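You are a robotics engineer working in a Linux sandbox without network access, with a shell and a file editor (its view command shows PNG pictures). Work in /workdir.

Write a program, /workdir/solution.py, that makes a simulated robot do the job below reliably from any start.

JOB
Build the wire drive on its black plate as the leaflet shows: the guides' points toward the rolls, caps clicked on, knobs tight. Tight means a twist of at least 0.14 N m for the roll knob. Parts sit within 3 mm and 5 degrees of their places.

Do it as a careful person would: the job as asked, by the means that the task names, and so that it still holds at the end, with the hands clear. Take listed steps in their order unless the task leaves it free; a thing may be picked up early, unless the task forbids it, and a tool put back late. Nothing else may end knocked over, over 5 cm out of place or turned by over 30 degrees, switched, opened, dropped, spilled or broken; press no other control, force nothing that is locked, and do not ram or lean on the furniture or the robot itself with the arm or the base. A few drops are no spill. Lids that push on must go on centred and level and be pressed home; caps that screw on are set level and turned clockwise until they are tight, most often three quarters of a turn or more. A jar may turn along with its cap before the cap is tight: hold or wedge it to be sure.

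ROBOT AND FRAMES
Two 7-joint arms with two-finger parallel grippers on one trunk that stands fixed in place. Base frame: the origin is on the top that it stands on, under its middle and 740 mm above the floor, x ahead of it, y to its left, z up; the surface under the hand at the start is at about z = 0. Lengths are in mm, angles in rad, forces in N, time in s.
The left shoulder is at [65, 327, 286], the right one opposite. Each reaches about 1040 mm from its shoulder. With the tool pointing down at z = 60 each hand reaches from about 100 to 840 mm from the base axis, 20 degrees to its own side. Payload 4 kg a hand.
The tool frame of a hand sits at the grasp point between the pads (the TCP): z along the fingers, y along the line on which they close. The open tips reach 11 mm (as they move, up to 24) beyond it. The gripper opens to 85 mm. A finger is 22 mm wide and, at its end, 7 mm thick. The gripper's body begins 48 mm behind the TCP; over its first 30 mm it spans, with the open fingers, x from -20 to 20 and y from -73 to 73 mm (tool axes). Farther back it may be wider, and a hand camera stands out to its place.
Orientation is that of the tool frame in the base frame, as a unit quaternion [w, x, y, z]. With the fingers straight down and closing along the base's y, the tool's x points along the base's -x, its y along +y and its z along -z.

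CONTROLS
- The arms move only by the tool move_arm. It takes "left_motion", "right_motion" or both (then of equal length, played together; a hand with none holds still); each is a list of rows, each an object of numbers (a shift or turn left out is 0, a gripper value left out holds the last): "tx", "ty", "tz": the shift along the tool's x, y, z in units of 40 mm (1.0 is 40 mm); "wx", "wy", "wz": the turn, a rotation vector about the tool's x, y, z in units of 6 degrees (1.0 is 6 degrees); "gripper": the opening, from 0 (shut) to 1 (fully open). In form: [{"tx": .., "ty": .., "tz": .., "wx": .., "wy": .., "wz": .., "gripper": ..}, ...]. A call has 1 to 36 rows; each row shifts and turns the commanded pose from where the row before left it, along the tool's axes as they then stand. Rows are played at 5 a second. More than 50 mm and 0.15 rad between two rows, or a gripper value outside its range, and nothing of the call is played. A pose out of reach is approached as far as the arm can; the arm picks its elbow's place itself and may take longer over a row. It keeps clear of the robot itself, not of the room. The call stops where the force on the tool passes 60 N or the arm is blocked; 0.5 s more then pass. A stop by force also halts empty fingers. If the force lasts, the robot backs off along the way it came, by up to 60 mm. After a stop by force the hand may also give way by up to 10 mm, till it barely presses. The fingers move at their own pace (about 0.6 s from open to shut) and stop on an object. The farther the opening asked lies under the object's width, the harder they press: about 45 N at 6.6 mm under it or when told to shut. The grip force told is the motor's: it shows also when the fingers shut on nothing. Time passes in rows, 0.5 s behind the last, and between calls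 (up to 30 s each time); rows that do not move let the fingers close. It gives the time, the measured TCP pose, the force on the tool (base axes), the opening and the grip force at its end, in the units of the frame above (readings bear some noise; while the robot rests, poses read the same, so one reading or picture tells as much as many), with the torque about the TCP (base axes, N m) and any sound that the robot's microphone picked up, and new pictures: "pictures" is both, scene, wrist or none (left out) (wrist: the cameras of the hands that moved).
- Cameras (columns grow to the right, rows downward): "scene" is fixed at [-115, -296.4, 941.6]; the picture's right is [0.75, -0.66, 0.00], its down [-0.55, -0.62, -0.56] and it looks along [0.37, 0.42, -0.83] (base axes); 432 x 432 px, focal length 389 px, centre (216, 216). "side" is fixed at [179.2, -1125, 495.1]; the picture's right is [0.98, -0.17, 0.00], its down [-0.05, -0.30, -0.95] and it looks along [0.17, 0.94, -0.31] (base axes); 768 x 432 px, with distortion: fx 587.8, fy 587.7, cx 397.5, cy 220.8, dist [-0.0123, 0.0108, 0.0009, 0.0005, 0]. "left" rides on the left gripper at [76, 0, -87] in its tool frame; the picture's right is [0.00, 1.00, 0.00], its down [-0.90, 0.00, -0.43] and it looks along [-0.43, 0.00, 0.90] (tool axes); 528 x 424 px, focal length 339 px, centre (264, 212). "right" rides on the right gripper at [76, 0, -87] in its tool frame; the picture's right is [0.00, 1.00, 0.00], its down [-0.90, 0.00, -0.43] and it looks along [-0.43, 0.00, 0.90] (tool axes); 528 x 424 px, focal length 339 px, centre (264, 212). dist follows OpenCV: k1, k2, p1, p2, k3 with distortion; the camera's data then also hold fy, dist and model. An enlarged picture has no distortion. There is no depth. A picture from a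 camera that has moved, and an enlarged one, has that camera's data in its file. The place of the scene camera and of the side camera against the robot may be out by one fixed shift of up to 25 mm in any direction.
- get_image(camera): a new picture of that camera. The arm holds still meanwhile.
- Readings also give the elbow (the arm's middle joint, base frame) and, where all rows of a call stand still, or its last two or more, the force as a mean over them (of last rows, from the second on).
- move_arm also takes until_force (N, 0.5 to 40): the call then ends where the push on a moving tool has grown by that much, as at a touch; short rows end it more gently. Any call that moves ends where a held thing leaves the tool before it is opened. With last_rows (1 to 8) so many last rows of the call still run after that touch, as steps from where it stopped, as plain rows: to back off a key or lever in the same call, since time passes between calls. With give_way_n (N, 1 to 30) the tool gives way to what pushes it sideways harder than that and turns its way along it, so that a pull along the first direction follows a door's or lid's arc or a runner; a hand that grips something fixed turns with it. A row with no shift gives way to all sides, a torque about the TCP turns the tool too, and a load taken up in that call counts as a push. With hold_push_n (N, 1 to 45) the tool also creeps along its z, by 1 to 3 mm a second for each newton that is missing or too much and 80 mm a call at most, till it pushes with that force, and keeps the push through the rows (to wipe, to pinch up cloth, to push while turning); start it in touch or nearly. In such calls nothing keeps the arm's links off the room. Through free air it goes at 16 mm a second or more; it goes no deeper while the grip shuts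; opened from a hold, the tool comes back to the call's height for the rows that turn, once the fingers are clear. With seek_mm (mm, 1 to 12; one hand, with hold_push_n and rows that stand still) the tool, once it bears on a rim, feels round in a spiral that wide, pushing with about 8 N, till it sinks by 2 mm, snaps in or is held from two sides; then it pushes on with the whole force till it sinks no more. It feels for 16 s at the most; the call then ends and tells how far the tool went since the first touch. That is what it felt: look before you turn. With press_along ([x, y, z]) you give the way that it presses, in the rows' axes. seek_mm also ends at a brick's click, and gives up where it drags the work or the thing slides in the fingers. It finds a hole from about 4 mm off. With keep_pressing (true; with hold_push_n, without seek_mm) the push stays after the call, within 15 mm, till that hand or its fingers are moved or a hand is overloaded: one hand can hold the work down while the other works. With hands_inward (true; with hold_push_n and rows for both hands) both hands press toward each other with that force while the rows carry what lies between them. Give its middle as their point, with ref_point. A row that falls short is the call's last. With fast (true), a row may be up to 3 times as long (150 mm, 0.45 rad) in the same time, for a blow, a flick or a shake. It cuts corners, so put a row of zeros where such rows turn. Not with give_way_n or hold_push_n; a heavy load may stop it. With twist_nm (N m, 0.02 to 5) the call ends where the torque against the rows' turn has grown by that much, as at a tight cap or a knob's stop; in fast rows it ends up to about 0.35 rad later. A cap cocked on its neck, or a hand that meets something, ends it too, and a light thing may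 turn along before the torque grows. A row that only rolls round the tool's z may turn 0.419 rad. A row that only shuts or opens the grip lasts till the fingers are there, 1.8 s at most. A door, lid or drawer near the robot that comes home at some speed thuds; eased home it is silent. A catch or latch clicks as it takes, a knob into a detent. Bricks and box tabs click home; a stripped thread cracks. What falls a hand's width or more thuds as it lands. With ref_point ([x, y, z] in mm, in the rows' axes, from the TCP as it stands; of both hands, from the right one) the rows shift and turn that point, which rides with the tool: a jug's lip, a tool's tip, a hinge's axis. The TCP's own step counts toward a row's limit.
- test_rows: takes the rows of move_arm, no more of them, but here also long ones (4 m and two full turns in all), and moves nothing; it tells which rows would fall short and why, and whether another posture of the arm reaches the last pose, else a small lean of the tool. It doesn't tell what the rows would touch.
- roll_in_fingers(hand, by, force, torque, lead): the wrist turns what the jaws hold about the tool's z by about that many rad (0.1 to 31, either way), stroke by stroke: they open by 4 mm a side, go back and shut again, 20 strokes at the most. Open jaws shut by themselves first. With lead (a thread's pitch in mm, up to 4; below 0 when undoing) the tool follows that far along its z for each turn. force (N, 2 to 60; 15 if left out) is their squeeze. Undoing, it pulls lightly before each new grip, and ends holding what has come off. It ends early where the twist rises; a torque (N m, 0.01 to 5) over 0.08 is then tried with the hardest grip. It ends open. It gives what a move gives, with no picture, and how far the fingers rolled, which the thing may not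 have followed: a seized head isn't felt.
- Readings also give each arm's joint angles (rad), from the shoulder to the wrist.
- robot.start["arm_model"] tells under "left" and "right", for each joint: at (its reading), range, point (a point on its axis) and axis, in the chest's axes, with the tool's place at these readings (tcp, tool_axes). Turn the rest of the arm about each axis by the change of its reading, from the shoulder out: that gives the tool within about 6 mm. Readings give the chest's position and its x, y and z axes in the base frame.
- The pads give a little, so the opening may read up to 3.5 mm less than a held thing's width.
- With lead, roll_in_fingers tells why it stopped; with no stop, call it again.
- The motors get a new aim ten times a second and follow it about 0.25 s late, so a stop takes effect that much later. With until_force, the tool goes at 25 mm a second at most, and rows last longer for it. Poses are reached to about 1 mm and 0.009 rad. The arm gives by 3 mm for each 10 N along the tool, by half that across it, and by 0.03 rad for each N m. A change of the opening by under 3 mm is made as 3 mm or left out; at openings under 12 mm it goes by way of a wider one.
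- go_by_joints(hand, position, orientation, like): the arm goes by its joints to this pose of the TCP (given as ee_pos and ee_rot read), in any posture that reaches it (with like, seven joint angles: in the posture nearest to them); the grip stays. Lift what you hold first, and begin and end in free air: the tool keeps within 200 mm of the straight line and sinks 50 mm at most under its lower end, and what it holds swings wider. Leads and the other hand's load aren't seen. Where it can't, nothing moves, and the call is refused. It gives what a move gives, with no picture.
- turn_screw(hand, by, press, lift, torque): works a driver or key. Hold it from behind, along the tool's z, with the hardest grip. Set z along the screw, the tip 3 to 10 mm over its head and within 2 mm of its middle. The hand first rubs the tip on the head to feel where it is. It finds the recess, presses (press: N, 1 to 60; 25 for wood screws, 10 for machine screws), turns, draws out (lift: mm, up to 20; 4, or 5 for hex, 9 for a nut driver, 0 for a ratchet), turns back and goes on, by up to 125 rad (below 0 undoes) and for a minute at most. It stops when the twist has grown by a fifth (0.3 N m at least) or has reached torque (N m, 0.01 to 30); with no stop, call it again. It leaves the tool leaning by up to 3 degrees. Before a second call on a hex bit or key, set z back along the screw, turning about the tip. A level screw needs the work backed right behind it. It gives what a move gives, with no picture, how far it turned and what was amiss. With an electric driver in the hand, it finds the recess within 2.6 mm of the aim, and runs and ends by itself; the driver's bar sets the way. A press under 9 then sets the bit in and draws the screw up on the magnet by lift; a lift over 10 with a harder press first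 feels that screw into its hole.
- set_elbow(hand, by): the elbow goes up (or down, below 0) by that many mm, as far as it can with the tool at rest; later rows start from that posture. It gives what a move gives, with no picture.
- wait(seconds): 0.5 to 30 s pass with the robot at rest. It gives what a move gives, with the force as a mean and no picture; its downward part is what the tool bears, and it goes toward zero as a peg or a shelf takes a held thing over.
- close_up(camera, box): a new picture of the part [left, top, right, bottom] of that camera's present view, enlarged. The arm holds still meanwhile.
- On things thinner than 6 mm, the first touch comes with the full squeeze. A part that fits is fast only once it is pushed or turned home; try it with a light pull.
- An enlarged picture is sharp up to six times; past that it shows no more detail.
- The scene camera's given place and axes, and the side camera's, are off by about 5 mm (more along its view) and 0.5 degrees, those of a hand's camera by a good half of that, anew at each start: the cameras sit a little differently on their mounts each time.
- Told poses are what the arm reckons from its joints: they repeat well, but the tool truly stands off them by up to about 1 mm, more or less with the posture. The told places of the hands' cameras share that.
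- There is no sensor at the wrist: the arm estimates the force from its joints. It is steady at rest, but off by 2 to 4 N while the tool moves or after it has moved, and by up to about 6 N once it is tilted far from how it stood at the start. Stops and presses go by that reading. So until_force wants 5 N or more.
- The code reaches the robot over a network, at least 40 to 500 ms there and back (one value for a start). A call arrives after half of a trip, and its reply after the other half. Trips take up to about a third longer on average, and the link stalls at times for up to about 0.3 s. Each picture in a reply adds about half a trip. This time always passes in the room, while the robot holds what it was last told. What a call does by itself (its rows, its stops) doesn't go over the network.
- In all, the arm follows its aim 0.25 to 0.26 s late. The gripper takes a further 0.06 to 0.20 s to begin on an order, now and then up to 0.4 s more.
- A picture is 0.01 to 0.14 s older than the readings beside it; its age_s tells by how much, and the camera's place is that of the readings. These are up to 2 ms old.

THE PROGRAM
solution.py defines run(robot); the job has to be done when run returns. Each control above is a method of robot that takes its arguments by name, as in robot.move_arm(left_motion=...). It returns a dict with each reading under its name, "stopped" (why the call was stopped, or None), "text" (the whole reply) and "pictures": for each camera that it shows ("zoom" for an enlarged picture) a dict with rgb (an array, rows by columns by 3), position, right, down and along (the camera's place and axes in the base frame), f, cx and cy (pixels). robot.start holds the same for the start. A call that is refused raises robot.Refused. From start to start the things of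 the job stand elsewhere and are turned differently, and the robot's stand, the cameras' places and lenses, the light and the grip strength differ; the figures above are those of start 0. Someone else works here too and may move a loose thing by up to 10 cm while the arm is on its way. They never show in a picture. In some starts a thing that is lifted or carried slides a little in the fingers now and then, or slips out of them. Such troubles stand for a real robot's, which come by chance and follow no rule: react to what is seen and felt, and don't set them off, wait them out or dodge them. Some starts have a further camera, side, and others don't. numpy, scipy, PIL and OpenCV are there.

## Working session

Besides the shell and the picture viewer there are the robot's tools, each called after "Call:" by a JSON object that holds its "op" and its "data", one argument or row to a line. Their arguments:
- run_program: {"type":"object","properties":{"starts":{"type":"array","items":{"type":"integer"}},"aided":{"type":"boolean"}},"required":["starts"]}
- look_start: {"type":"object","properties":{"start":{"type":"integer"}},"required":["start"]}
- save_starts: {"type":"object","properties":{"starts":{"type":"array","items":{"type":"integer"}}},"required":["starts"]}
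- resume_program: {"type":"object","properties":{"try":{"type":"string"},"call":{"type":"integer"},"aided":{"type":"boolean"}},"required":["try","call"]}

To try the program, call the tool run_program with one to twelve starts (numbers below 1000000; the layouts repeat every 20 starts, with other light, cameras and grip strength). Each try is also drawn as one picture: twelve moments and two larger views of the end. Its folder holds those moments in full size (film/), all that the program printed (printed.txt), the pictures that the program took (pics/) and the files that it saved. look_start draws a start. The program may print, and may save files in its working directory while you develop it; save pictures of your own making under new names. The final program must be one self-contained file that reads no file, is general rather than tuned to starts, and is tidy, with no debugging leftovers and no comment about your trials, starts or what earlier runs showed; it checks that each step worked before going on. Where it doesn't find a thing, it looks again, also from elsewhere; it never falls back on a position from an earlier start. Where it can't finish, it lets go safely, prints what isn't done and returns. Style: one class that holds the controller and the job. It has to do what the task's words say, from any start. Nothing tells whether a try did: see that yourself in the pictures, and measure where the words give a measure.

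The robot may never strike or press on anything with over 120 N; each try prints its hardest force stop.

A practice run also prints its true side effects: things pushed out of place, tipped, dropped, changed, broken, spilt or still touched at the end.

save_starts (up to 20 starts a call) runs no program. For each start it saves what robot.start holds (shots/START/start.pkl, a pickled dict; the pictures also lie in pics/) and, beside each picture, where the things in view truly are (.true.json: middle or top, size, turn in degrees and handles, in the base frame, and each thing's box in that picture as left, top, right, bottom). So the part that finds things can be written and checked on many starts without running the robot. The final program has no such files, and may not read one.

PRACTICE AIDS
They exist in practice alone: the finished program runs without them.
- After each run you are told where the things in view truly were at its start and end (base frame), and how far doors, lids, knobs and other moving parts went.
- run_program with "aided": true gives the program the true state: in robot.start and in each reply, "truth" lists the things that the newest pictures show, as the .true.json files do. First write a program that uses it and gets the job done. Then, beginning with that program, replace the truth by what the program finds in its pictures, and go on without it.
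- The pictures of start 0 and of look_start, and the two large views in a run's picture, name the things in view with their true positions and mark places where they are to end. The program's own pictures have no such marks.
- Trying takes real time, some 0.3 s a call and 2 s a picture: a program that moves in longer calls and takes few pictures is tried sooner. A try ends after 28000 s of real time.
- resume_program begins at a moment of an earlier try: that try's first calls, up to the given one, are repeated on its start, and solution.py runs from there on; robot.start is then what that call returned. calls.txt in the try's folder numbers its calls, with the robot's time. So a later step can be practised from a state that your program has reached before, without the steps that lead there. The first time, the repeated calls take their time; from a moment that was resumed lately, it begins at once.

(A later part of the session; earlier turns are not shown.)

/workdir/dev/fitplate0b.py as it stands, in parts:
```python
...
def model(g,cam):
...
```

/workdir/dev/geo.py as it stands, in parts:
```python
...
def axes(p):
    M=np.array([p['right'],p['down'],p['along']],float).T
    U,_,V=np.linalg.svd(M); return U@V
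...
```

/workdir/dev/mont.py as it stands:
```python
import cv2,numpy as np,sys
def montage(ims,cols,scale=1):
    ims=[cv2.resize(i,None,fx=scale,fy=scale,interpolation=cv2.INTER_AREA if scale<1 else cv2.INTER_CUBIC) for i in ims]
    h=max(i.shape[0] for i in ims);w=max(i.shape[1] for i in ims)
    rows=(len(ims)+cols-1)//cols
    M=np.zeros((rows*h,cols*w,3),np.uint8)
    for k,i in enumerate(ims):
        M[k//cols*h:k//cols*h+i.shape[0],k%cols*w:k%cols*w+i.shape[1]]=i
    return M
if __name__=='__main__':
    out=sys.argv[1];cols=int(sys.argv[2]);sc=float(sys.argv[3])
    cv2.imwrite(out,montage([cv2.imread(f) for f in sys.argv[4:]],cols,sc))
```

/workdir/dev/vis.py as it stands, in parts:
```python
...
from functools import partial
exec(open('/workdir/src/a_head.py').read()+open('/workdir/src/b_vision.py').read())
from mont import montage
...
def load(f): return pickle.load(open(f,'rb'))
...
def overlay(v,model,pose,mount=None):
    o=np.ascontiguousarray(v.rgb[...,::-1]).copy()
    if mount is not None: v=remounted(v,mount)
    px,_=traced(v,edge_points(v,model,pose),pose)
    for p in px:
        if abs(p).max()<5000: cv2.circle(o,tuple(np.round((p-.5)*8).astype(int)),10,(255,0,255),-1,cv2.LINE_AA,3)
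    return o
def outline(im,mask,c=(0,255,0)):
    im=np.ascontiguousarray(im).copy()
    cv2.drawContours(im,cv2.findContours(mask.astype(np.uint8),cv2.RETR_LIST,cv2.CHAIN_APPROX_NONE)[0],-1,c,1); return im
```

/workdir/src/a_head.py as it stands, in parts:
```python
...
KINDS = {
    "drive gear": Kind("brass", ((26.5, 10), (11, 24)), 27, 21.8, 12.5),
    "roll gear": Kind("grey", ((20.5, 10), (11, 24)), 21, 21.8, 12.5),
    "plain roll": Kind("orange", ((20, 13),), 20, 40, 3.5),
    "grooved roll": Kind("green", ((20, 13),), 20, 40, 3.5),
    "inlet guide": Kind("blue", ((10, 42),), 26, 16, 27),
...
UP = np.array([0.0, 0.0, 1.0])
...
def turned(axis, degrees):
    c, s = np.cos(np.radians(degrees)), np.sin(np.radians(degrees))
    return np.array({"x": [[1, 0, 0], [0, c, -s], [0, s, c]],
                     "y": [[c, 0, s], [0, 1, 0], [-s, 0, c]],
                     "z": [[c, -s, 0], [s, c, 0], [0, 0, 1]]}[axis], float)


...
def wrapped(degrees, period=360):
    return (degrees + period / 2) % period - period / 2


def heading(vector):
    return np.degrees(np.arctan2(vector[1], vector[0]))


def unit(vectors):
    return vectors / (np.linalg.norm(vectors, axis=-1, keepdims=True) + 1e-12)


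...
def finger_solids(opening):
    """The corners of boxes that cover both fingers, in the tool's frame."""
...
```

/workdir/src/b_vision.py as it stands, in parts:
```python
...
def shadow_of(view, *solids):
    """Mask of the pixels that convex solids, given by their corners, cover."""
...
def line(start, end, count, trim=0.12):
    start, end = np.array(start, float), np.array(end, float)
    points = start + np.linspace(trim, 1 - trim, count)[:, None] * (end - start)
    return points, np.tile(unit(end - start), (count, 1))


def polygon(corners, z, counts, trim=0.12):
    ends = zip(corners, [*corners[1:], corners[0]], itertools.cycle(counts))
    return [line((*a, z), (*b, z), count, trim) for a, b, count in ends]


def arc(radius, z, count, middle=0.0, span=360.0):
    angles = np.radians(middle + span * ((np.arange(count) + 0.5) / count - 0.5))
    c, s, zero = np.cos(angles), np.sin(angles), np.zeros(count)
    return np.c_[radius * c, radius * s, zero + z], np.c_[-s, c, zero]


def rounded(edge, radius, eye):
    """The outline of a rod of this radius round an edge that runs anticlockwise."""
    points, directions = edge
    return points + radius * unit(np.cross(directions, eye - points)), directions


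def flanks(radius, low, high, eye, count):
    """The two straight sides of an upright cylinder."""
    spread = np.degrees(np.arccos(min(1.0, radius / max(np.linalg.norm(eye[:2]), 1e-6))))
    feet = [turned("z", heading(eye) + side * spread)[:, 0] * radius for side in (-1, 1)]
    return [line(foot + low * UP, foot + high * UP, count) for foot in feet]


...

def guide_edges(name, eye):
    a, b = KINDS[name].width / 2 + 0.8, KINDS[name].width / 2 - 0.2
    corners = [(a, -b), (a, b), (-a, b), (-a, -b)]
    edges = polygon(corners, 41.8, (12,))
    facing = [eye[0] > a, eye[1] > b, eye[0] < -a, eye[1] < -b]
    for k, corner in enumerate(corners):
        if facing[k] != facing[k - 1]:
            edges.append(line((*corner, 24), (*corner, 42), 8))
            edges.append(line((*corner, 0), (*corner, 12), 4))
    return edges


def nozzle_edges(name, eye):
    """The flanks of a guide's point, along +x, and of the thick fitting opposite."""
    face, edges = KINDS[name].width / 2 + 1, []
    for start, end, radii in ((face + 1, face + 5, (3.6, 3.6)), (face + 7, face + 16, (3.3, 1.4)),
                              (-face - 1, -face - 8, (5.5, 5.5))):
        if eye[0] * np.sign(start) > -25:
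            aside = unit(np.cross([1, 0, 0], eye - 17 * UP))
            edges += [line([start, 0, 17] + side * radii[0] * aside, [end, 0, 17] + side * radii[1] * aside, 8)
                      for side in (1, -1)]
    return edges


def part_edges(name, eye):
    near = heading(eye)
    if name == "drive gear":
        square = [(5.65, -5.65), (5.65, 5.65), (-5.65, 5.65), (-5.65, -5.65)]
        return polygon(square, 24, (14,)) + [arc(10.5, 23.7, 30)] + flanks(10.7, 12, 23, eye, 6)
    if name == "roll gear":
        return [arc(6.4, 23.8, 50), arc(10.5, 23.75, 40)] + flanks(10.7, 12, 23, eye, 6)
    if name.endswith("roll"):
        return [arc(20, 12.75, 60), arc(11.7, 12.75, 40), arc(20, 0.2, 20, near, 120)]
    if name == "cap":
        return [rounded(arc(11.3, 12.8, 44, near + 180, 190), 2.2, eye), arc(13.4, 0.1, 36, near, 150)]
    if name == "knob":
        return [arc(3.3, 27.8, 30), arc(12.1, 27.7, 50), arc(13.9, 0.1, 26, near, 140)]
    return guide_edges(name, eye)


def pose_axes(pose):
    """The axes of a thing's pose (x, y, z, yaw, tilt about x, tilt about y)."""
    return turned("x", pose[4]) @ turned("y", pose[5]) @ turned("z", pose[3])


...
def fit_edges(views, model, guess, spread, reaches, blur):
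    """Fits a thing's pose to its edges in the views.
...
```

View /tmp/m.png

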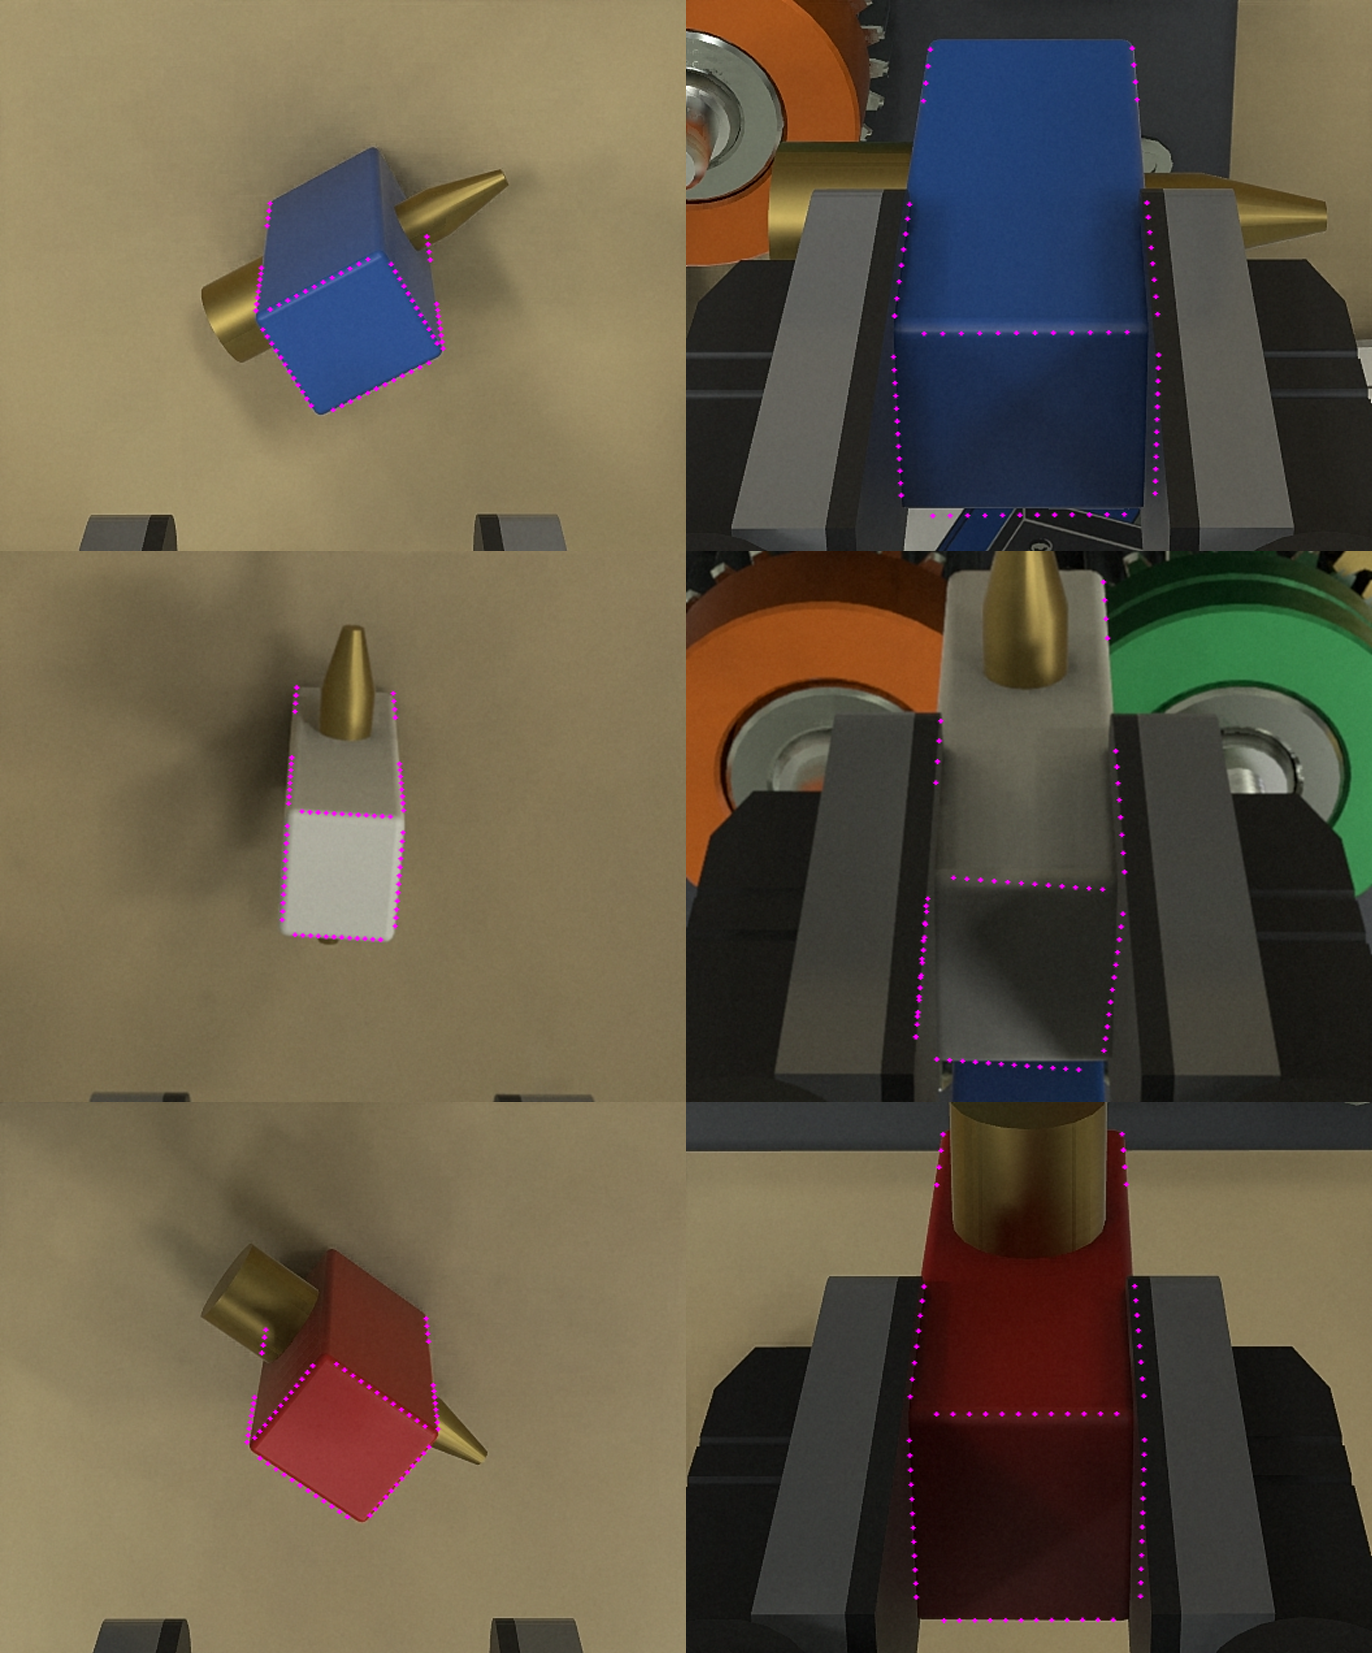

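```bash
cd /workdir; awk '/INSTALL left plain roll/,/INSTALL inlet guide/' runs/012*/log.txt | grep -A14 "MEASURE_HOLD" | grep -v "close_up\|LOCATE\|fit_edges plate" | cut -c1-130,150-260; awk '/INSTALL left cap/,0' runs/012*/log.txt | grep -A19 "MEASURE_HOLD" | grep -v "close_up\|LOCATE\|fit_edges\|INSTALL\|PICK" | cut -c1-330
```

```text
 157  283.2     MEASURE_HOLD view
 158  283.2       fit_edges plain roll [414.41 125.04 108.    45.18   0.19  -0.2 ] d [ 0.66  0.23 -0.9   0.    0.15 -0.16] share 0
 158  283.2       = H(plain roll,[-0.38 -0.32 26.4 ],l0.1,t0.0,w39.4)
 158  283.2       = [-0.58 -0.76  0.   -0.13]
 159  285.6     > move l 3  [413.5 123.8 118.1] F [1.0 -0.7 -1.3] w 39.4 j 0.3 0.5 -0.3 1.9 0.2 0.8 1.6 
 160  286.9     > move l 3  [413.4 124.6 113.8] F [1.6 -1.0 -2.3] w 39.4 j 0.3 0.5 -0.3 1.9 0.2 0.8 1.6 
 161  289.2     > move l 3 {'until_force': 8} [413.3 123.9 85.8] F [1.7 -0.9 -2.0] w 39.4 j 0.3 0.6 -0.3 1.9 0.3 0.7 1.6 {'stopped3 (left hand): the force on the tool changed by as much as was asked; the commanded pose now lies on the row's 
 161  289.2     PUSH_HOME P(413.5,124.2,86.4,y45.0,l0.1) left plain roll
 162  291.6       > move l 8 {'hold_push_n': 12} [413.6 123.6 85.6] F [-2.1 1.3 12.1] w 39.4 j 0.3 0.6 -0.3 1.9 0.3 0.7 1.6 
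 163  293.2       > move l 1  [413.6 123.6 85.6] F [0.9 -0.5 -0.7] w 47.6 j 0.3 0.6 -0.3 1.9 0.3 0.7 1.6 
 164  294.7     > move l 4  [413.2 124.3 131.8] F [0.7 -1.2 0.1] w 47.6 j 0.3 0.5 -0.4 1.9 0.2 0.8 1.6 
 164  294.7 INSTALL right plain roll
--
 178  326.2     MEASURE_HOLD view
 179  326.2       fit_edges plain roll [414.79  56.38 105.89  44.97  -0.46  -0.31] d [-0.37  0.11 -0.7   0.   -0.43 -0.28] share 1
 179  326.2       = H(plain roll,[-0.22 -0.24 26.4 ],l-0.5,t-90.0,w40.2)
 179  326.2       = [0.03 0.28 0.   0.02]
 180  328.5     > move r 3  [415.1 54.6 118.5] F [-0.1 0.5 -1.1] w 40.2 j 0.8 0.7 0.0 1.5 -0.0 1.0 -1.6 
 181  329.8     > move r 3  [414.8 54.1 113.5] F [-0.6 1.0 -1.1] w 40.2 j 0.8 0.7 0.0 1.5 -0.0 0.9 -1.6 
 182  332.1     > move r 3 {'until_force': 8} [414.5 55.2 85.6] F [0.6 1.4 -1.4] w 40.2 j 0.8 0.7 0.0 1.5 -0.0 0.9 -1.6 
 182  332.1     PUSH_HOME P(414.7,54.8,86.4,y-225.0,l-0.5) right plain roll
 183  334.4       > move r 8 {'hold_push_n': 12} [414.8 55.6 85.5] F [-2.5 -2.1 11.5] w 40.2 j 0.8 0.7 0.0 1.5 -0.0 0.9 -1.6 
 184  336.0       > move r 1  [414.7 55.6 85.5] F [0.4 0.9 -1.0] w 48.8 j 0.8 0.7 0.0 1.5 -0.0 0.9 -1.6 
 185  337.6     > move r 4  [414.6 55.4 130.9] F [1.1 2.4 -1.9] w 48.8 j 0.8 0.7 0.0 1.5 -0.0 1.0 -1.6 
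 185  337.6 INSTALL left grooved roll
--
 196  353.7     MEASURE_HOLD view
 197  353.7       fit_edges grooved roll [372.7  124.81 106.54  60.4    0.3   -0.02] d [-0.6  -0.09 -0.76  0.    0.31 -0.08] share
 197  353.7       = H(grooved roll,[-1.08 -0.07 26.06],l0.2,t-135.0,w39.4)
 197  353.7       = [-0.13  0.15  0.    0.01]
 198  356.2     > move r 3  [374.0 124.9 120.9] F [0.0 1.9 -0.9] w 39.4 j 0.8 0.8 -0.2 1.4 0.2 1.0 -0.9 
 199  357.6     > move r 3  [374.2 125.4 116.3] F [-0.6 1.6 -1.8] w 39.4 j 0.8 0.8 -0.2 1.4 0.2 1.0 -0.9 
 200  359.6     > move r 3 {'until_force': 8} [374.9 125.6 98.4] F [-1.3 1.3 -0.2] w 39.4 j 0.8 0.8 -0.2 1.4 0.2 1.0 -0.8 {'stoppe 1 (right hand): the force on the tool changed by as much as was asked; the commanded pose now lies on the row'
 200  359.6     PUSH_HOME P(374.3,125.3,86.1,y-165.0,l0.2) left grooved roll
 201  361.9       > move r 8 {'hold_push_n': 12} [375.2 125.7 98.0] F [-2.3 -0.6 10.8] w 39.4 j 0.8 0.8 -0.2 1.4 0.2 1.0 -0.8 
 202  366.6       > move r 4 {'hold_push_n': 15, 'seek_mm': 4} [372.9 124.4 84.9] F [0.7 1.4 -0.2] w 39.4 j 0.9 0.8 -0.2 1.5 0.2 0 'stopped in row 4 (right hand): it sank and bears again, or is held from two sides; the commanded pose is now 
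 202  366.6         TEXT [t: 366.6 the right tool went since the first touch: [-2.1, -1.5, -13.0] stopped in row 4 (right hand): iain, or is held from two sides; the commanded pose is now the measured one]
 203  368.3       > move r 1  [373.1 124.5 84.9] F [1.1 1.8 -0.9] w 47.6 j 0.9 0.8 -0.2 1.5 0.2 0.9 -0.9 
--
 218  401.8     MEASURE_HOLD view
 219  401.8       fit_edges grooved roll [373.51  56.24 107.06  75.09  -0.21  -0.33] d [-0.32  0.37 -0.44  0.   -0.17 -0.25] share
 219  401.8       = H(grooved roll,[-0.31 -0.46 25.84],l-0.3,t-75.0,w39.4)
 219  401.8       = [ 0.07 -0.2   0.   -0.21]
 220  404.1     > move l 3  [373.7 54.0 120.7] F [0.8 -0.6 -1.0] w 39.4 j 1.0 0.5 0.4 1.9 -0.3 0.8 0.1 
 221  405.5     > move l 3  [373.0 54.3 115.4] F [1.4 -1.5 0.2] w 39.4 j 1.0 0.5 0.4 1.9 -0.3 0.8 0.1 
 222  407.4     > move l 3 {'until_force': 8} [373.0 53.7 98.7] F [0.5 -1.1 0.5] w 39.4 j 1.0 0.6 0.4 1.9 -0.3 0.7 0.1 {'stopped':(left hand): the force on the tool changed by as much as was asked; the commanded pose now lies on the row's li
 222  407.4     PUSH_HOME P(373.6,54.2,85.8,y150.0,l-0.3) right grooved roll
 223  409.8       > move l 8 {'hold_push_n': 12} [373.2 53.5 98.6] F [-1.7 0.5 11.3] w 39.4 j 1.0 0.6 0.4 1.9 -0.3 0.7 0.1 
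 224  427.0       > move l 4 {'hold_push_n': 15, 'seek_mm': 4} [372.7 53.9 85.1] F [1.6 -0.5 0.3] w 39.4 j 1.0 0.6 0.3 1.9 -0.3 0.stopped in row 4 (left hand): it sank and bears again, or is held from two sides; the commanded pose is now the
 224  427.0         TEXT [t: 427.0 the left tool went since the first touch: [-0.9, 0.4, -13.6] stopped in row 4 (left hand): it s, or is held from two sides; the commanded pose is now the measured one]
 225  428.1       > move l 1  [372.6 53.9 85.0] F [1.3 -1.4 -0.6] w 47.6 j 1.0 0.6 0.3 1.9 -0.3 0.7 0.1 
 301  589.9     MEASURE_HOLD view
 302  589.9       = H(cap,[-0.38 -0.28 27.12],l-0.3,t90.0,w26.9)
 302  589.9       = [-0.06  0.12  0.    0.05]
 303  592.1     > move r 3  [415.0 125.9 119.0] F [-0.1 1.6 -0.4] w 26.9 j 0.8 0.8 -0.2 1.3 0.2 1.1 0.6 
 304  593.5     > move r 3  [414.4 125.3 114.4] F [0.2 0.8 0.1] w 26.9 j 0.8 0.8 -0.2 1.3 0.2 1.1 0.5 
 305  595.1     > move r 3 {'until_force': 8} [414.8 125.7 102.3] F [-0.7 -0.3 2.5] w 26.9 j 0.8 0.8 -0.2 1.3 0.2 1.0 0.5 
 305  595.1     PUSH_HOME P(414.6,125.7,101.1,y-90.0,l-0.3) left cap
 306  597.5       > move r 8 {'hold_push_n': 25} [414.4 125.3 101.0] F [-7.5 -9.6 26.3] w 26.9 j 0.8 0.8 -0.2 1.3 0.2 1.0 0.5 {'heard': 'snap'}
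 307  599.1       > move r 1  [414.4 125.2 101.0] F [0.1 1.1 -1.0] w 35.5 j 0.8 0.8 -0.2 1.3 0.2 1.0 0.5 
 308  600.4     > move r 3  [414.8 126.2 123.5] F [0.7 1.3 -1.8] w 35.5 j 0.8 0.8 -0.2 1.3 0.2 1.1 0.5 
 309  601.7     > move r 1  [414.8 126.1 123.5] F [0.8 1.3 -1.8] w 35.5 j 0.8 0.8 -0.2 1.3 0.2 1.1 0.5 
 309  601.7     TRAVEL P(399.8,-231.4,97.3,y-90.0,l0.0)
 310  605.6       > move r 16  [400.0 -231.4 97.0] F [0.7 1.9 -0.5] w 35.5 j 0.1 0.5 -0.2 2.1 0.2 0.6 1.1 
 310  605.6     INSPECT <cap [ 399.8 -231.4]>
--
 319  618.0     MEASURE_HOLD view
 320  618.0       = H(cap,[-0.73 -0.29 28.16],l-0.2,t90.0,w26.9)
 320  618.0       = [-0.23  0.19  0.   -0.01]
 321  620.3     > move r 3  [414.2 56.0 121.2] F [1.1 2.3 -0.2] w 26.9 j 0.7 0.7 -0.2 1.5 0.2 1.0 0.6 
 322  621.6     > move r 3  [414.7 56.0 114.7] F [0.7 2.9 0.4] w 26.9 j 0.7 0.7 -0.2 1.5 0.2 1.0 0.6 
 323  623.4     > move r 3 {'until_force': 8} [414.5 55.8 103.1] F [1.3 0.1 3.9] w 26.9 j 0.7 0.7 -0.2 1.5 0.2 0.9 0.6 
 323  623.4     PUSH_HOME P(414.5,56.0,102.2,y-90.0,l-0.2) right cap
 324  625.7       > move r 8 {'hold_push_n': 25} [414.4 55.5 101.9] F [-4.9 -6.5 24.3] w 26.9 j 0.7 0.7 -0.2 1.5 0.2 0.9 0.6 {'heard': 'snap'}
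 325  627.2       > move r 1  [414.3 55.5 101.7] F [1.4 1.3 0.5] w 34.7 j 0.7 0.7 -0.2 1.5 0.2 0.9 0.6 
 326  628.5     > move r 3  [415.1 56.7 126.6] F [0.8 2.1 -1.5] w 34.7 j 0.7 0.7 -0.2 1.5 0.2 1.0 0.6 
 327  630.2     > move r 1  [415.0 56.6 126.3] F [0.8 2.1 -1.6] w 37.8 j 0.7 0.7 -0.2 1.5 0.2 1.0 0.6 
 327  630.2     TRAVEL P(352.2,-86.8,97.3,y-90.0,l0.0)
 328  632.7       > move r 9  [351.9 -87.7 97.6] F [-0.9 2.0 1.0] w 37.4 j 0.5 0.5 -0.3 2.0 0.2 0.6 0.7 
 328  632.7     INSPECT <cap [352.2 -86.8]>
--
 337  644.5     MEASURE_HOLD view
 338  644.5       = H(cap,[-0.14 -0.21 27.8 ],l0.0,t90.0,w26.9)
 338  644.5       = [-0.2   0.16  0.    0.  ]
 339  646.7     > move r 3  [341.7 90.2 120.3] F [1.4 2.6 -0.2] w 26.9 j 0.8 0.7 -0.3 1.6 0.2 0.9 0.4 
 340  648.0     > move r 3  [342.4 90.8 114.8] F [0.8 2.8 -0.9] w 26.9 j 0.8 0.7 -0.3 1.6 0.2 0.9 0.4 
 341  649.6     > move r 3 {'until_force': 8} [342.0 90.1 102.9] F [0.4 2.0 0.3] w 26.9 j 0.8 0.7 -0.2 1.6 0.2 0.9 0.4 {'stopped': "stopped in row 3 (right hand): the force on the tool changed by as much as was asked; the commanded pose now lies on the row's line, as far along as the tool got", 'stopped in row 3 (right hand)': "
 341  649.6     PUSH_HOME P(342.2,90.3,101.8,y-90.0,l0.0) drive gear's cap
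 342  651.9       > move r 8 {'hold_push_n': 25} [341.8 90.0 101.7] F [-4.2 -5.3 23.8] w 26.9 j 0.8 0.7 -0.2 1.6 0.2 0.9 0.4 {'heard': 'snap'}
 343  653.5       > move r 1  [341.7 89.9 101.6] F [0.5 2.4 -1.2] w 35.5 j 0.8 0.7 -0.2 1.6 0.2 0.9 0.4 
 344  654.9     > move r 3  [341.8 90.3 126.0] F [1.3 2.2 -1.2] w 35.5 j 0.8 0.7 -0.3 1.6 0.2 0.9 0.4 
 345  656.5     > move r 1  [341.8 90.4 126.0] F [1.3 2.2 -1.2] w 35.5 j 0.8 0.7 -0.3 1.6 0.2 0.9 0.4 
 345  656.5     TRAVEL P(409.5,-313.0,110.5,y-90.0,l0.0)
 346  660.9       > move r 18  [409.7 -312.7 110.7] F [0.2 1.5 -0.5] w 35.5 j -0.2 0.4 -0.3 2.1 0.2 0.6 1.3 
 346  660.9     INSPECT <knob [ 409.5 -313. ]>
--
 355  675.0     MEASURE_HOLD view
 356  675.0       = H(knob,[-0.44 -0.26 41.3 ],l0.4,t90.0,w25.0)
 356  675.0       = [-0.58  0.46  0.   -0.03]
 357  677.3     > move r 3  [374.5 125.3 136.1] F [-0.1 1.6 -0.6] w 25.0 j 0.8 0.7 -0.3 1.4 0.2 1.1 0.4 
 358  678.7     > move r 3  [372.9 125.5 131.8] F [1.0 1.9 0.0] w 25.0 j 0.8 0.8 -0.3 1.4 0.2 1.1 0.4 
 359  680.4     > move r 3 {'until_force': 8} [373.3 125.0 120.7] F [1.5 1.7 0.3] w 25.0 j 0.8 0.8 -0.3 1.4 0.2 1.0 0.4 {'stopped': "stopped in row 2 (right hand): the force on the tool changed by as much as was asked; the commanded pose now lies on the row's line, as far along as the tool got", 'stopped in row 2 (right hand)': 
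 359  680.4     SCREW_DOWN P(373.2,125.6,115.3,y-90.0,l0.4)
 360  681.9       > move r 4 {'hold_push_n': 6} [373.3 125.0 120.7] F [0.7 0.1 5.4] w 25.0 j 0.8 0.8 -0.3 1.4 0.2 1.0 0.4 
 361  745.4       > roll r 0 {'by': 25, 'force': 15, 'torque': 0.22, 'lead': 1.0} [373.2 125.1 119.2] F [1.2 1.8 -0.4] w 37.4 j 1.3 0.8 0.7 1.4 -0.5 1.1 -3.0 {'fingers rolled': 16.581, 'strokes': 6}
 361  745.4         TEXT [t: 745.4 fingers rolled: 16.581 strokes: 6]
 362  818.6       > roll r 0 {'by': 25, 'force': 15, 'torque': 0.22, 'lead': 1.0} [373.9 124.9 118.0] F [1.0 2.5 0.7] w 37.4 j 1.3 0.8 0.7 1.4 -0.5 1.1 -3.0 {'fingers rolled': 15.708, 'strokes': 6}
 362  818.6         TEXT [t: 818.6 fingers rolled: 15.708 strokes: 6]
 363  857.2       > roll r 0 {'by': 25, 'force': 15, 'torque': 0.22, 'lead': 1.0} [373.6 125.3 117.9] F [0.1 1.4 -0.5] w 37.4 j 1.1 0.8 0.2 1.4 -0.1 1.0 -1.4 {'stopped': 'the twist at the wrist rose to the torque asked for', 'fingers rolled': 5.166, 'strokes': 4}
 363  857.2         TEXT [t: 857.2 fingers rolled: 5.166 strokes: 4 stopped: the twist at the wrist rose to the torque asked for]
 364  858.5     > move r 3  [373.3 125.4 156.3] F [1.1 2.8 0.2] w 37.4 j 1.1 0.7 0.2 1.3 -0.1 1.1 -1.4 
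--
 375  874.8     MEASURE_HOLD view
 376  874.8       = H(knob,[-0.52 -0.21 41.93],l0.2,t-150.0,w24.6)
 376  874.8       = [-0.02 -0.11  0.    0.05]
 377  877.0     > move r 3  [374.0 54.4 137.3] F [0.4 1.4 -0.8] w 24.6 j 1.0 0.6 0.2 1.6 -0.1 1.0 -1.3 
 378  878.4     > move r 3  [374.1 54.9 131.2] F [-0.2 1.7 -1.6] w 24.6 j 1.0 0.6 0.2 1.6 -0.1 0.9 -1.3 
 379  880.0     > move r 3 {'until_force': 8} [373.4 55.2 121.3] F [0.2 1.4 -1.0] w 24.6 j 1.0 0.6 0.2 1.6 -0.1 0.9 -1.3 {'stopped': "stopped in row 2 (right hand): the force on the tool changed by as much as was asked; the commanded pose now lies on the row's line, as far along as the tool got", 'stopped in row 2 (right hand)':
 379  880.0     SCREW_DOWN P(373.7,54.5,115.9,y-210.0,l0.2)
 380  881.5       > move r 4 {'hold_push_n': 6} [373.5 55.2 121.3] F [-1.3 -0.4 6.1] w 24.6 j 1.0 0.6 0.2 1.6 -0.1 0.9 -1.3 
 381  943.2       > roll r 0 {'by': 25, 'force': 15, 'torque': 0.22, 'lead': 1.0} [373.1 54.9 119.7] F [0.9 1.8 -0.6] w 37.1 j 1.3 0.7 0.7 1.6 -0.6 1.0 -3.0 {'fingers rolled': 14.661, 'strokes': 6}
 381  943.2         TEXT [t: 943.2 fingers rolled: 14.661 strokes: 6]
 382 1015.1       > roll r 0 {'by': 25, 'force': 15, 'torque': 0.22, 'lead': 1.0} [373.5 54.9 119.1] F [1.3 1.9 0.1] w 35.9 j 1.3 0.7 0.7 1.6 -0.5 1.0 -3.0 {'fingers rolled': 15.708, 'strokes': 6}
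 382 1015.1         TEXT [t: 1015.1 fingers rolled: 15.708 strokes: 6]
 383 1065.6       > roll r 0 {'by': 25, 'force': 15, 'torque': 0.22, 'lead': 1.0} [373.5 55.0 119.2] F [0.9 2.8 -1.1] w 36.3 j 0.8 0.6 -0.1 1.6 0.1 0.9 -0.4 {'stopped': 'the twist at the wrist rose to the torque asked for', 'fingers rolled': 6.964, 'strokes': 5}
 383 1065.6         TEXT [t: 1065.6 fingers rolled: 6.964 strokes: 5 stopped: the twist at the wrist rose to the torque asked for]
 384 1067.0     > move r 3  [373.1 55.0 157.2] F [1.6 3.1 -0.4] w 36.3 j 0.8 0.6 -0.1 1.6 0.1 1.0 -0.4 
 385 1069.1 > move r 7  [372.6 55.4 345.7] F [1.1 1.7 -0.1] w 36.3 j 0.8 0.5 -0.1 1.1 0.1 1.5 -0.4 
```

```bash
cd /workdir; python3 - <<'E'
import re
p='src/b_vision.py'; s=open(p).read()
s=s.replace('''def rounded(edge, radius, eye):''','''def lip(radius, z, bevel, count, eye):
    """A top's chamfered edge (bevel below 0 in a bore): the chamfer's middle where it shows."""
    points, directions = arc(1.0, 0.0, count)
    shown = 0.25 + 0.25 * np.sign(bevel) * points @ unit(eye * [1, 1, 0])
    return points * (radius + shown * bevel)[:, None] + np.outer(z - shown * abs(bevel), UP), directions


def rounded(edge, radius, eye):''')
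a=s.index('def guide_edges'); b=s.index('def pose_axes')
s=s[:a]+'''def guide_edges(name, eye):
    a, b = KINDS[name].width / 2, KINDS[name].width / 2 - 1
    corners = [(a, -b), (a, b), (-a, b), (-a, -b)]
    facing = [eye[0] > a, eye[1] > b, eye[0] < -a, eye[1] < -b]
    edges = []
    for k, (points, directions) in enumerate(polygon(corners, 41, (12,), 0.05)):
        if facing[k]:
            edges.append((points + 0.7 * (np.cross(directions, UP) + UP), directions))
            edges.append(rounded((points[::2] - 40 * UP, -directions[::2]), 1, eye))
        else:
            edges.append(rounded((points, directions), 1, eye))
        if facing[k] != facing[k - 1]:
            for low, high, count in ((25, 41, 8), (1, 11, 5)):
                ends = [(*corners[k], low), (*corners[k], high)]
                edges.append(rounded(line(*ends[::-1 if facing[k - 1] else 1], count), 1, eye))
    return edges


def nozzle_edges(name, eye):
    """The flanks of a guide's point, along +x, and of the thick fitting opposite."""
    face, edges = KINDS[name].width / 2 + 1, []
    for start, end, radii in ((face + 1, face + 5, (3.25, 3.25)), (face + 7, face + 16, (3.0, 1.1)),
                              (-face - 1, -face - 10, (5.5, 5.5))):
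        if eye[0] * np.sign(start) > -25:
            aside = unit(np.cross([1, 0, 0], eye - 17 * UP))
            edges += [line([start, 0, 17] + side * radii[0] * aside, [end, 0, 17] + side * radii[1] * aside, 8)
                      for side in (1, -1)]
    return edges


def part_edges(name, eye):
    near = heading(eye)
    if name.endswith("gear"):
        square = polygon([(5.75, -5.75), (5.75, 5.75), (-5.75, 5.75), (-5.75, -5.75)], 24, (14,))
        bore = square if name == "drive gear" else [lip(6.8, 24, -0.5, 50, eye)]
        return [*bore, lip(10.48, 24, 0.5, 40, eye), *flanks(11, 12, 23, eye, 6)]
    if name.endswith("roll"):
        return [lip(19.53, 13, 0.5, 60, eye), lip(11.8, 13, -0.5, 40, eye), arc(20, 0.5, 20, near, 120)]
    if name == "cap":
        return [rounded(arc(11.3, 12.8, 44, near + 180, 190), 2.2, eye), arc(13.4, 0.1, 36, near, 150)]
    if name == "knob":
        return [arc(3.3, 27.8, 30), arc(12.1, 27.7, 50), arc(13.9, 0.1, 26, near, 140)]
    return guide_edges(name, eye)


'''+s[b:]
open(p,'w').write(s)
E
cat > /tmp/o3.py <<'E'
exec(open('/workdir/dev/vis.py').read())
F=load('data/fits_012.pkl')
ims=[]
for i,f in enumerate(F):
    if f['name']=='plate' or f['share']<0.65: continue
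    v=SimpleNamespace(**f['views'][0]); name=f['name']; model=partial(part_edges,name)
    g=np.array(f['guess'],float); g[:2]=f['state'][:2]; g[4:]=0
    held=g[2]>50
    if held and 'guide' in name: g[3]=round(g[3]/90)*90
    k=4*(name=='drive gear' or ('guide' in name and not held))
    s,sh=fit_edges([v],model,g,[2,2,0,k],(1.5,.9,.6),.15)
    s2,sh2=fit_edges([v],model,s[:6],[5,5,5,k],(.9,.6,.6),.15)
    print(i,name,held,s[:4],round(sh,2),'free',(s2-s)[:3],round(sh2,2))
    if name in sys.argv[1].split(','): ims.append(overlay(v,model if not 'let' in name else lambda e:model(e)+nozzle_edges(name,e),s[:6]))
cv2.imwrite('/tmp/m.png',montage(ims,2,1.3))
E
python3 /tmp/o3.py "inlet guide,middle guide,outlet guide"
```

```text
2 drive gear False [203.42  44.13   0.    70.08] 1.0 free [-0.13  0.13 -0.4 ] 1.0
3 drive gear True [342.95  89.88 108.1   89.  ] 0.98 free [ 0.09 -0.05  0.13] 0.98
5 roll gear False [153.71 137.98   0.     0.  ] 0.97 free [-0.44  0.27 -1.19] 0.97
8 roll gear True [374.05 125.13 106.8   44.82] 0.87 free [-1.18 -0.18 -1.54] 0.95
10 roll gear False [381.44 407.26   0.     0.  ] 0.83 free [ 0.15  0.49 -1.19] 0.92
13 roll gear True [374.47  55.75 107.3   29.95] 0.85 free [-0.17  0.66 -0.87] 0.9
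15 roll gear False [280.84 544.27   0.     0.  ] 0.86 free [-0.14  0.46 -1.15] 0.97
18 roll gear True [412.41 125.44 107.3   44.51] 0.88 free [ 0.14 -0.07  0.23] 0.85
20 roll gear False [455.01 217.87  -0.     0.  ] 0.92 free [ 0.65  0.64 -2.05] 0.95
23 roll gear True [414.66  54.85 108.1  -14.87] 0.85 free [ 0.94  0.53 -1.51] 0.93
25 plain roll False [ 137.04 -216.28    0.      0.  ] 0.95 free [-0.2  -0.04  0.48] 0.93
26 plain roll True [414.17 124.63 108.9   45.18] 0.9 free [ 0.23  0.25 -0.46] 0.9
28 plain roll False [ 552.19 -204.41    0.      0.  ] 0.96 free [-0.   -0.02  0.05] 0.95
29 plain roll True [414.99  56.21 106.6   44.97] 1.0 free [-0.21  0.21 -0.46] 0.99
31 grooved roll False [ 421.65 -119.44    0.      0.  ] 0.95 free [ 0.09 -0.07  0.27] 0.94
32 grooved roll True [373.09 125.03 107.3   60.4 ] 0.93 free [-0.08 -0.03 -0.14] 0.93
34 grooved roll False [113.11 -76.38   0.     0.  ] 0.9 free [ 0.   -0.2   0.49] 0.93
35 grooved roll True [373.62  56.12 107.5   75.09] 0.98 free [ 0.1  -0.06  0.17] 0.96
37 inlet guide False [275.59 316.99   0.    89.68] 0.71 free [ 0.01 -0.04 -0.04] 0.71
38 inlet guide True [394.56 164.73 107.8   90.  ] 0.54 free [ 0.67 -0.1  -0.91] 0.59
41 middle guide False [554.58 384.75   0.    72.14] 0.64 free [ 0.01 -0.09  0.34] 0.62
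43 middle guide True [395.3   89.72 106.    90.  ] 0.72 free [-0.06  1.23 -1.45] 0.75
45 outlet guide False [231.89 142.44   0.     6.78] 0.8 free [ 0.2  -0.17  0.51] 0.8
46 outlet guide True [394.32  15.23 108.8  -90.  ] 0.7 free [-0.11 -0.88 -1.35] 0.79
48 cap False [188.54 -40.51   0.     0.  ] 1.0 free [-0.02 -0.34 -0.76] 1.0
49 cap True [414.21 125.29 108.7    0.  ] 0.96 free [-0.   -0.13 -0.18] 0.98
51 cap False [ 399.2  -231.24    0.      0.  ] 1.0 free [-0.04 -0.49 -1.07] 1.0
52 cap True [414.67  54.78 106.7   -0.16] 0.98 free [-0.01 -0.49 -0.64] 0.99
54 cap False [352.89 -85.88  -0.     0.  ] 1.0 free [-0.03 -0.57 -1.27] 1.0
55 cap True [342.88  89.6  107.     0.  ] 0.92 free [-0.01 -0.26 -0.34] 0.94
59 knob False [ 409.51 -313.82    0.      0.  ] 0.97 free [-0.01 -0.34 -0.84] 0.96
60 knob True [373.03 125.25 106.9    0.  ] 0.92 free [-0.06 -0.96 -1.47] 0.91
64 knob False [ 289.36 -129.09    0.      0.  ] 0.9 free [-0.17  0.1  -0.5 ] 0.94
65 knob True [373.79  55.54 108.2   -0.02] 0.67 free [-0.44  0.27 -1.13] 0.91
```

View /tmp/m.png

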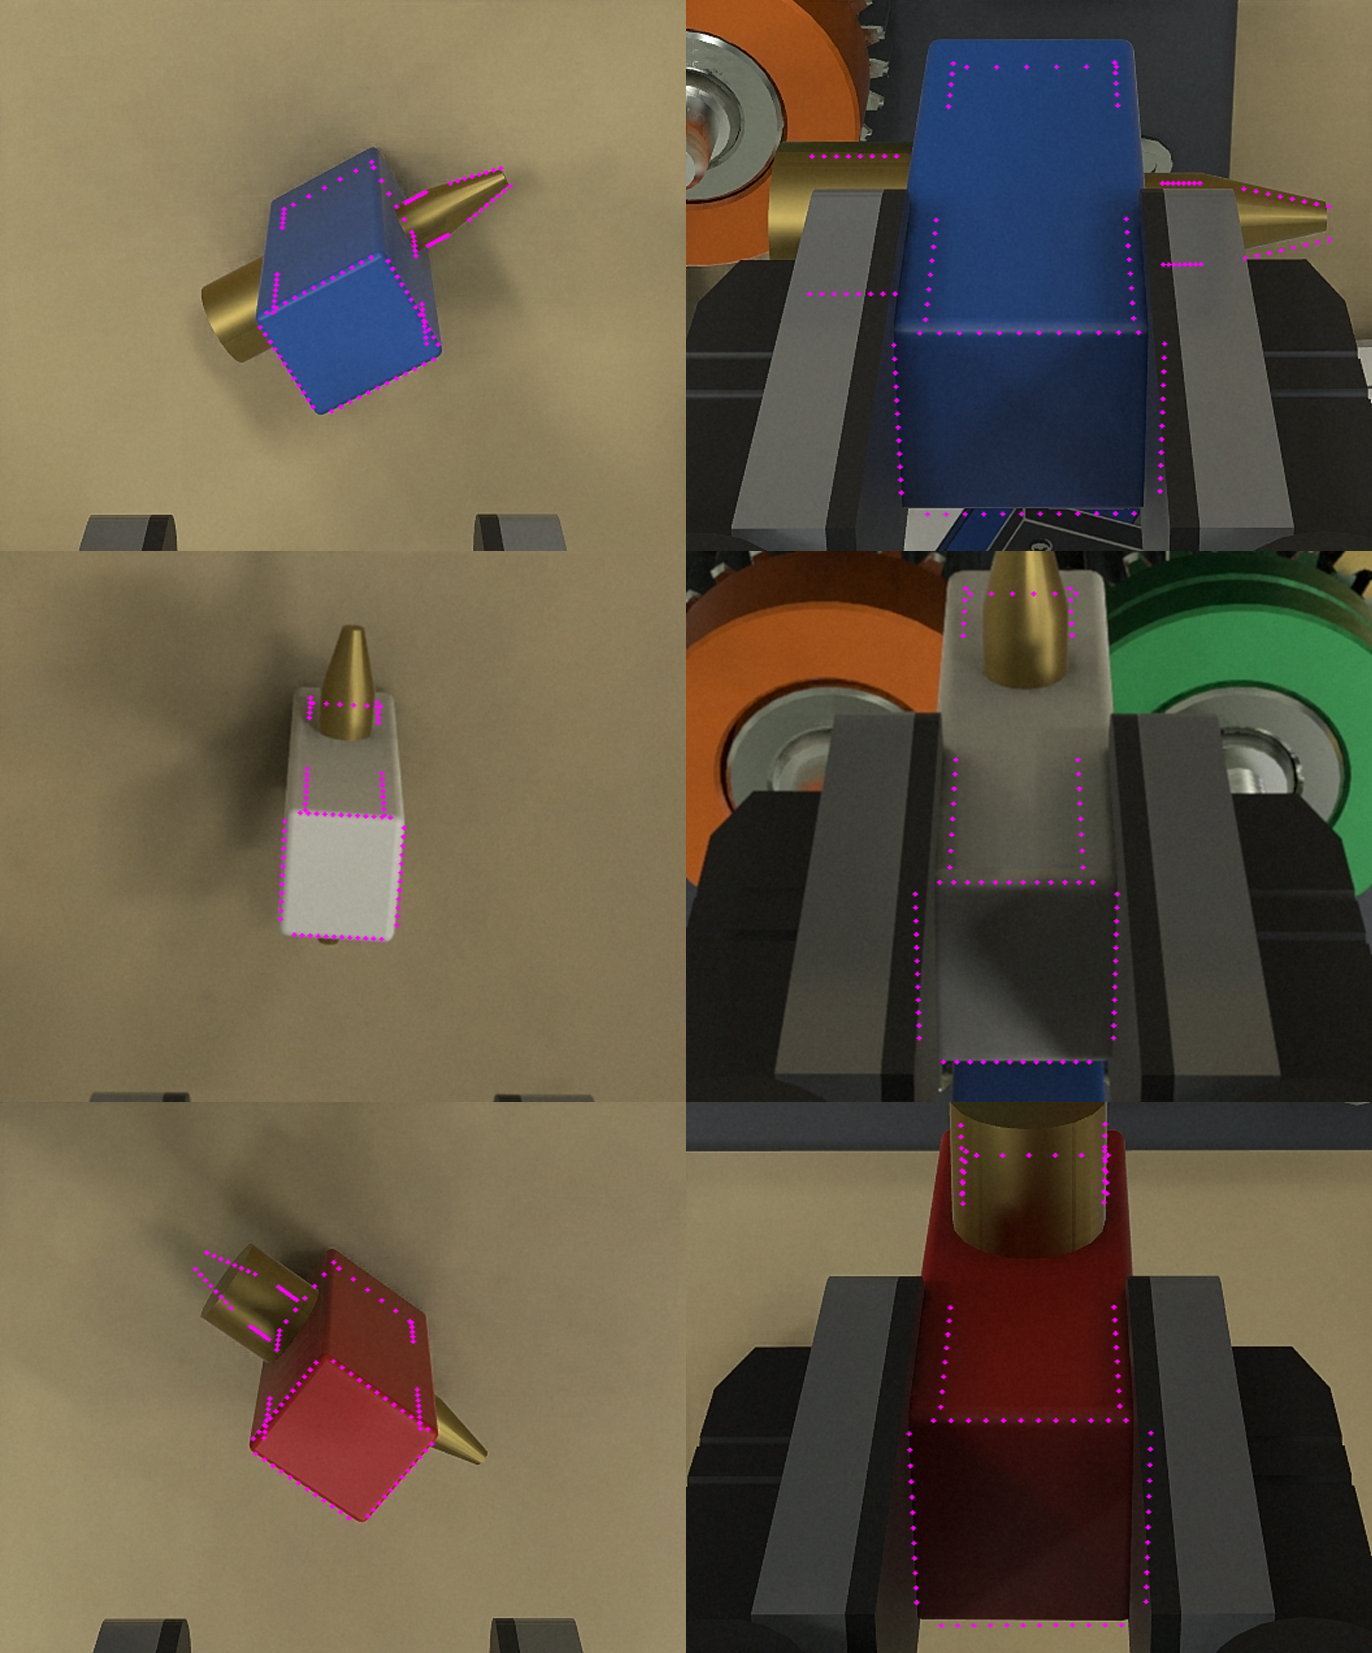

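```bash
cd /workdir; python3 - <<'E'
p='src/b_vision.py'; s=open(p).read()
s=s.replace("rounded((points[::2] - 40 * UP, -directions[::2]), 1, eye)","rounded((points[[0, 1, -2, -1]] - 40 * UP, directions[:4]), 1, eye)")
s=s.replace("[::-1 if facing[k - 1] else 1]","[::-1 if facing[k] else 1]")
s=s.replace("(-face - 1, -face - 10, (5.5, 5.5))","(-face - 1, -face - 10, (6, 6))")
open(p,'w').write(s)
p='/tmp/o3.py'; s=open(p).read()
s=s.replace("    if held and 'guide'","""    if held:
        R=v.axes@(turned('y',-CAMERA_PITCH)@turned('z',90)).T; mid=g[:3]+30*UP
        at=v.origin-R@CAMERA_AT; at=at+R[:,1]*((mid-at)@R[:,1])
        w=KINDS[name].width+(2 if 'guide' in name and abs(wrapped(g[3]-heading(R[:,1]),180))<45 else 0)
        v.fingers=shadow_of(v,*[b@R.T+at for b in finger_solids(w-1.6)])
    if held and 'guide'""")
s=s.replace("ims.append(overlay(v,model if not 'let' in name else lambda e:model(e)+nozzle_edges(name,e),s[:6]))","ims.append(outline(overlay(v,model if not 'let' in name else lambda e:model(e)+nozzle_edges(name,e),s[:6]),v.fingers))")
open(p,'w').write(s)
E
python3 /tmp/o3.py "inlet guide,middle guide,outlet guide" | grep "True\|guide"
```

```text
3 drive gear True [342.97  89.88 108.1   89.02] 0.98 free [ 0.61 -0.32  0.88] 0.95
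8 roll gear True [374.08 125.17 106.8   44.82] 0.88 free [-0.31 -0.06 -0.42] 0.95
13 roll gear True [374.51  55.74 107.3   29.95] 0.82 free [ 0.09 -0.26  0.38] 0.8
18 roll gear True [412.41 125.4  107.3   44.51] 0.86 free [ 0.78 -0.46  1.29] 0.89
23 roll gear True [414.64  54.84 108.1  -14.87] 0.86 free [-0.16 -0.09  0.29] 0.84
26 plain roll True [414.17 124.6  108.9   45.18] 0.92 free [ 0.19  0.18 -0.35] 0.85
29 plain roll True [415.03  56.16 106.6   44.97] 0.99 free [ 0.12 -0.14  0.2 ] 0.99
32 grooved roll True [373.09 125.04 107.3   60.4 ] 0.92 free [0.16 0.07 0.28] 0.91
35 grooved roll True [373.63  56.14 107.5   75.09] 0.98 free [ 0.29 -0.21  0.59] 0.96
37 inlet guide False [275.59 316.92   0.    89.38] 1.0 free [ 0.27 -0.18 -0.68] 0.98
38 inlet guide True [394.52 164.42 107.8   90.  ] 0.94 free [-0.8   0.02  1.13] 0.78
41 middle guide False [554.59 384.79   0.    72.37] 1.0 free [-0.05 -0.27  0.69] 1.0
43 middle guide True [394.7   89.81 106.    90.  ] 1.0 free [-0.01  0.33 -0.49] 1.0
45 outlet guide False [231.76 142.39   0.     7.61] 0.98 free [-0.56  0.49 -1.47] 0.88
46 outlet guide True [394.03  15.7  108.8  -90.  ] 0.72 free [-0.02 -0.6  -0.67] 0.7
49 cap True [414.21 125.28 108.7    0.  ] 1.0 free [ 0.   -0.02 -0.03] 1.0
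52 cap True [414.67  54.76 106.7   -0.16] 1.0 free [ 0.02 -0.48 -0.66] 1.0
55 cap True [342.88  89.59 107.     0.  ] 0.97 free [-0.   -0.2  -0.26] 0.97
60 knob True [373.02 125.27 106.9    0.  ] 0.96 free [-0.02 -0.92 -1.4 ] 0.96
65 knob True [373.81  55.55 108.2   -0.02] 0.66 free [-0.42  0.25 -1.04] 0.92
```

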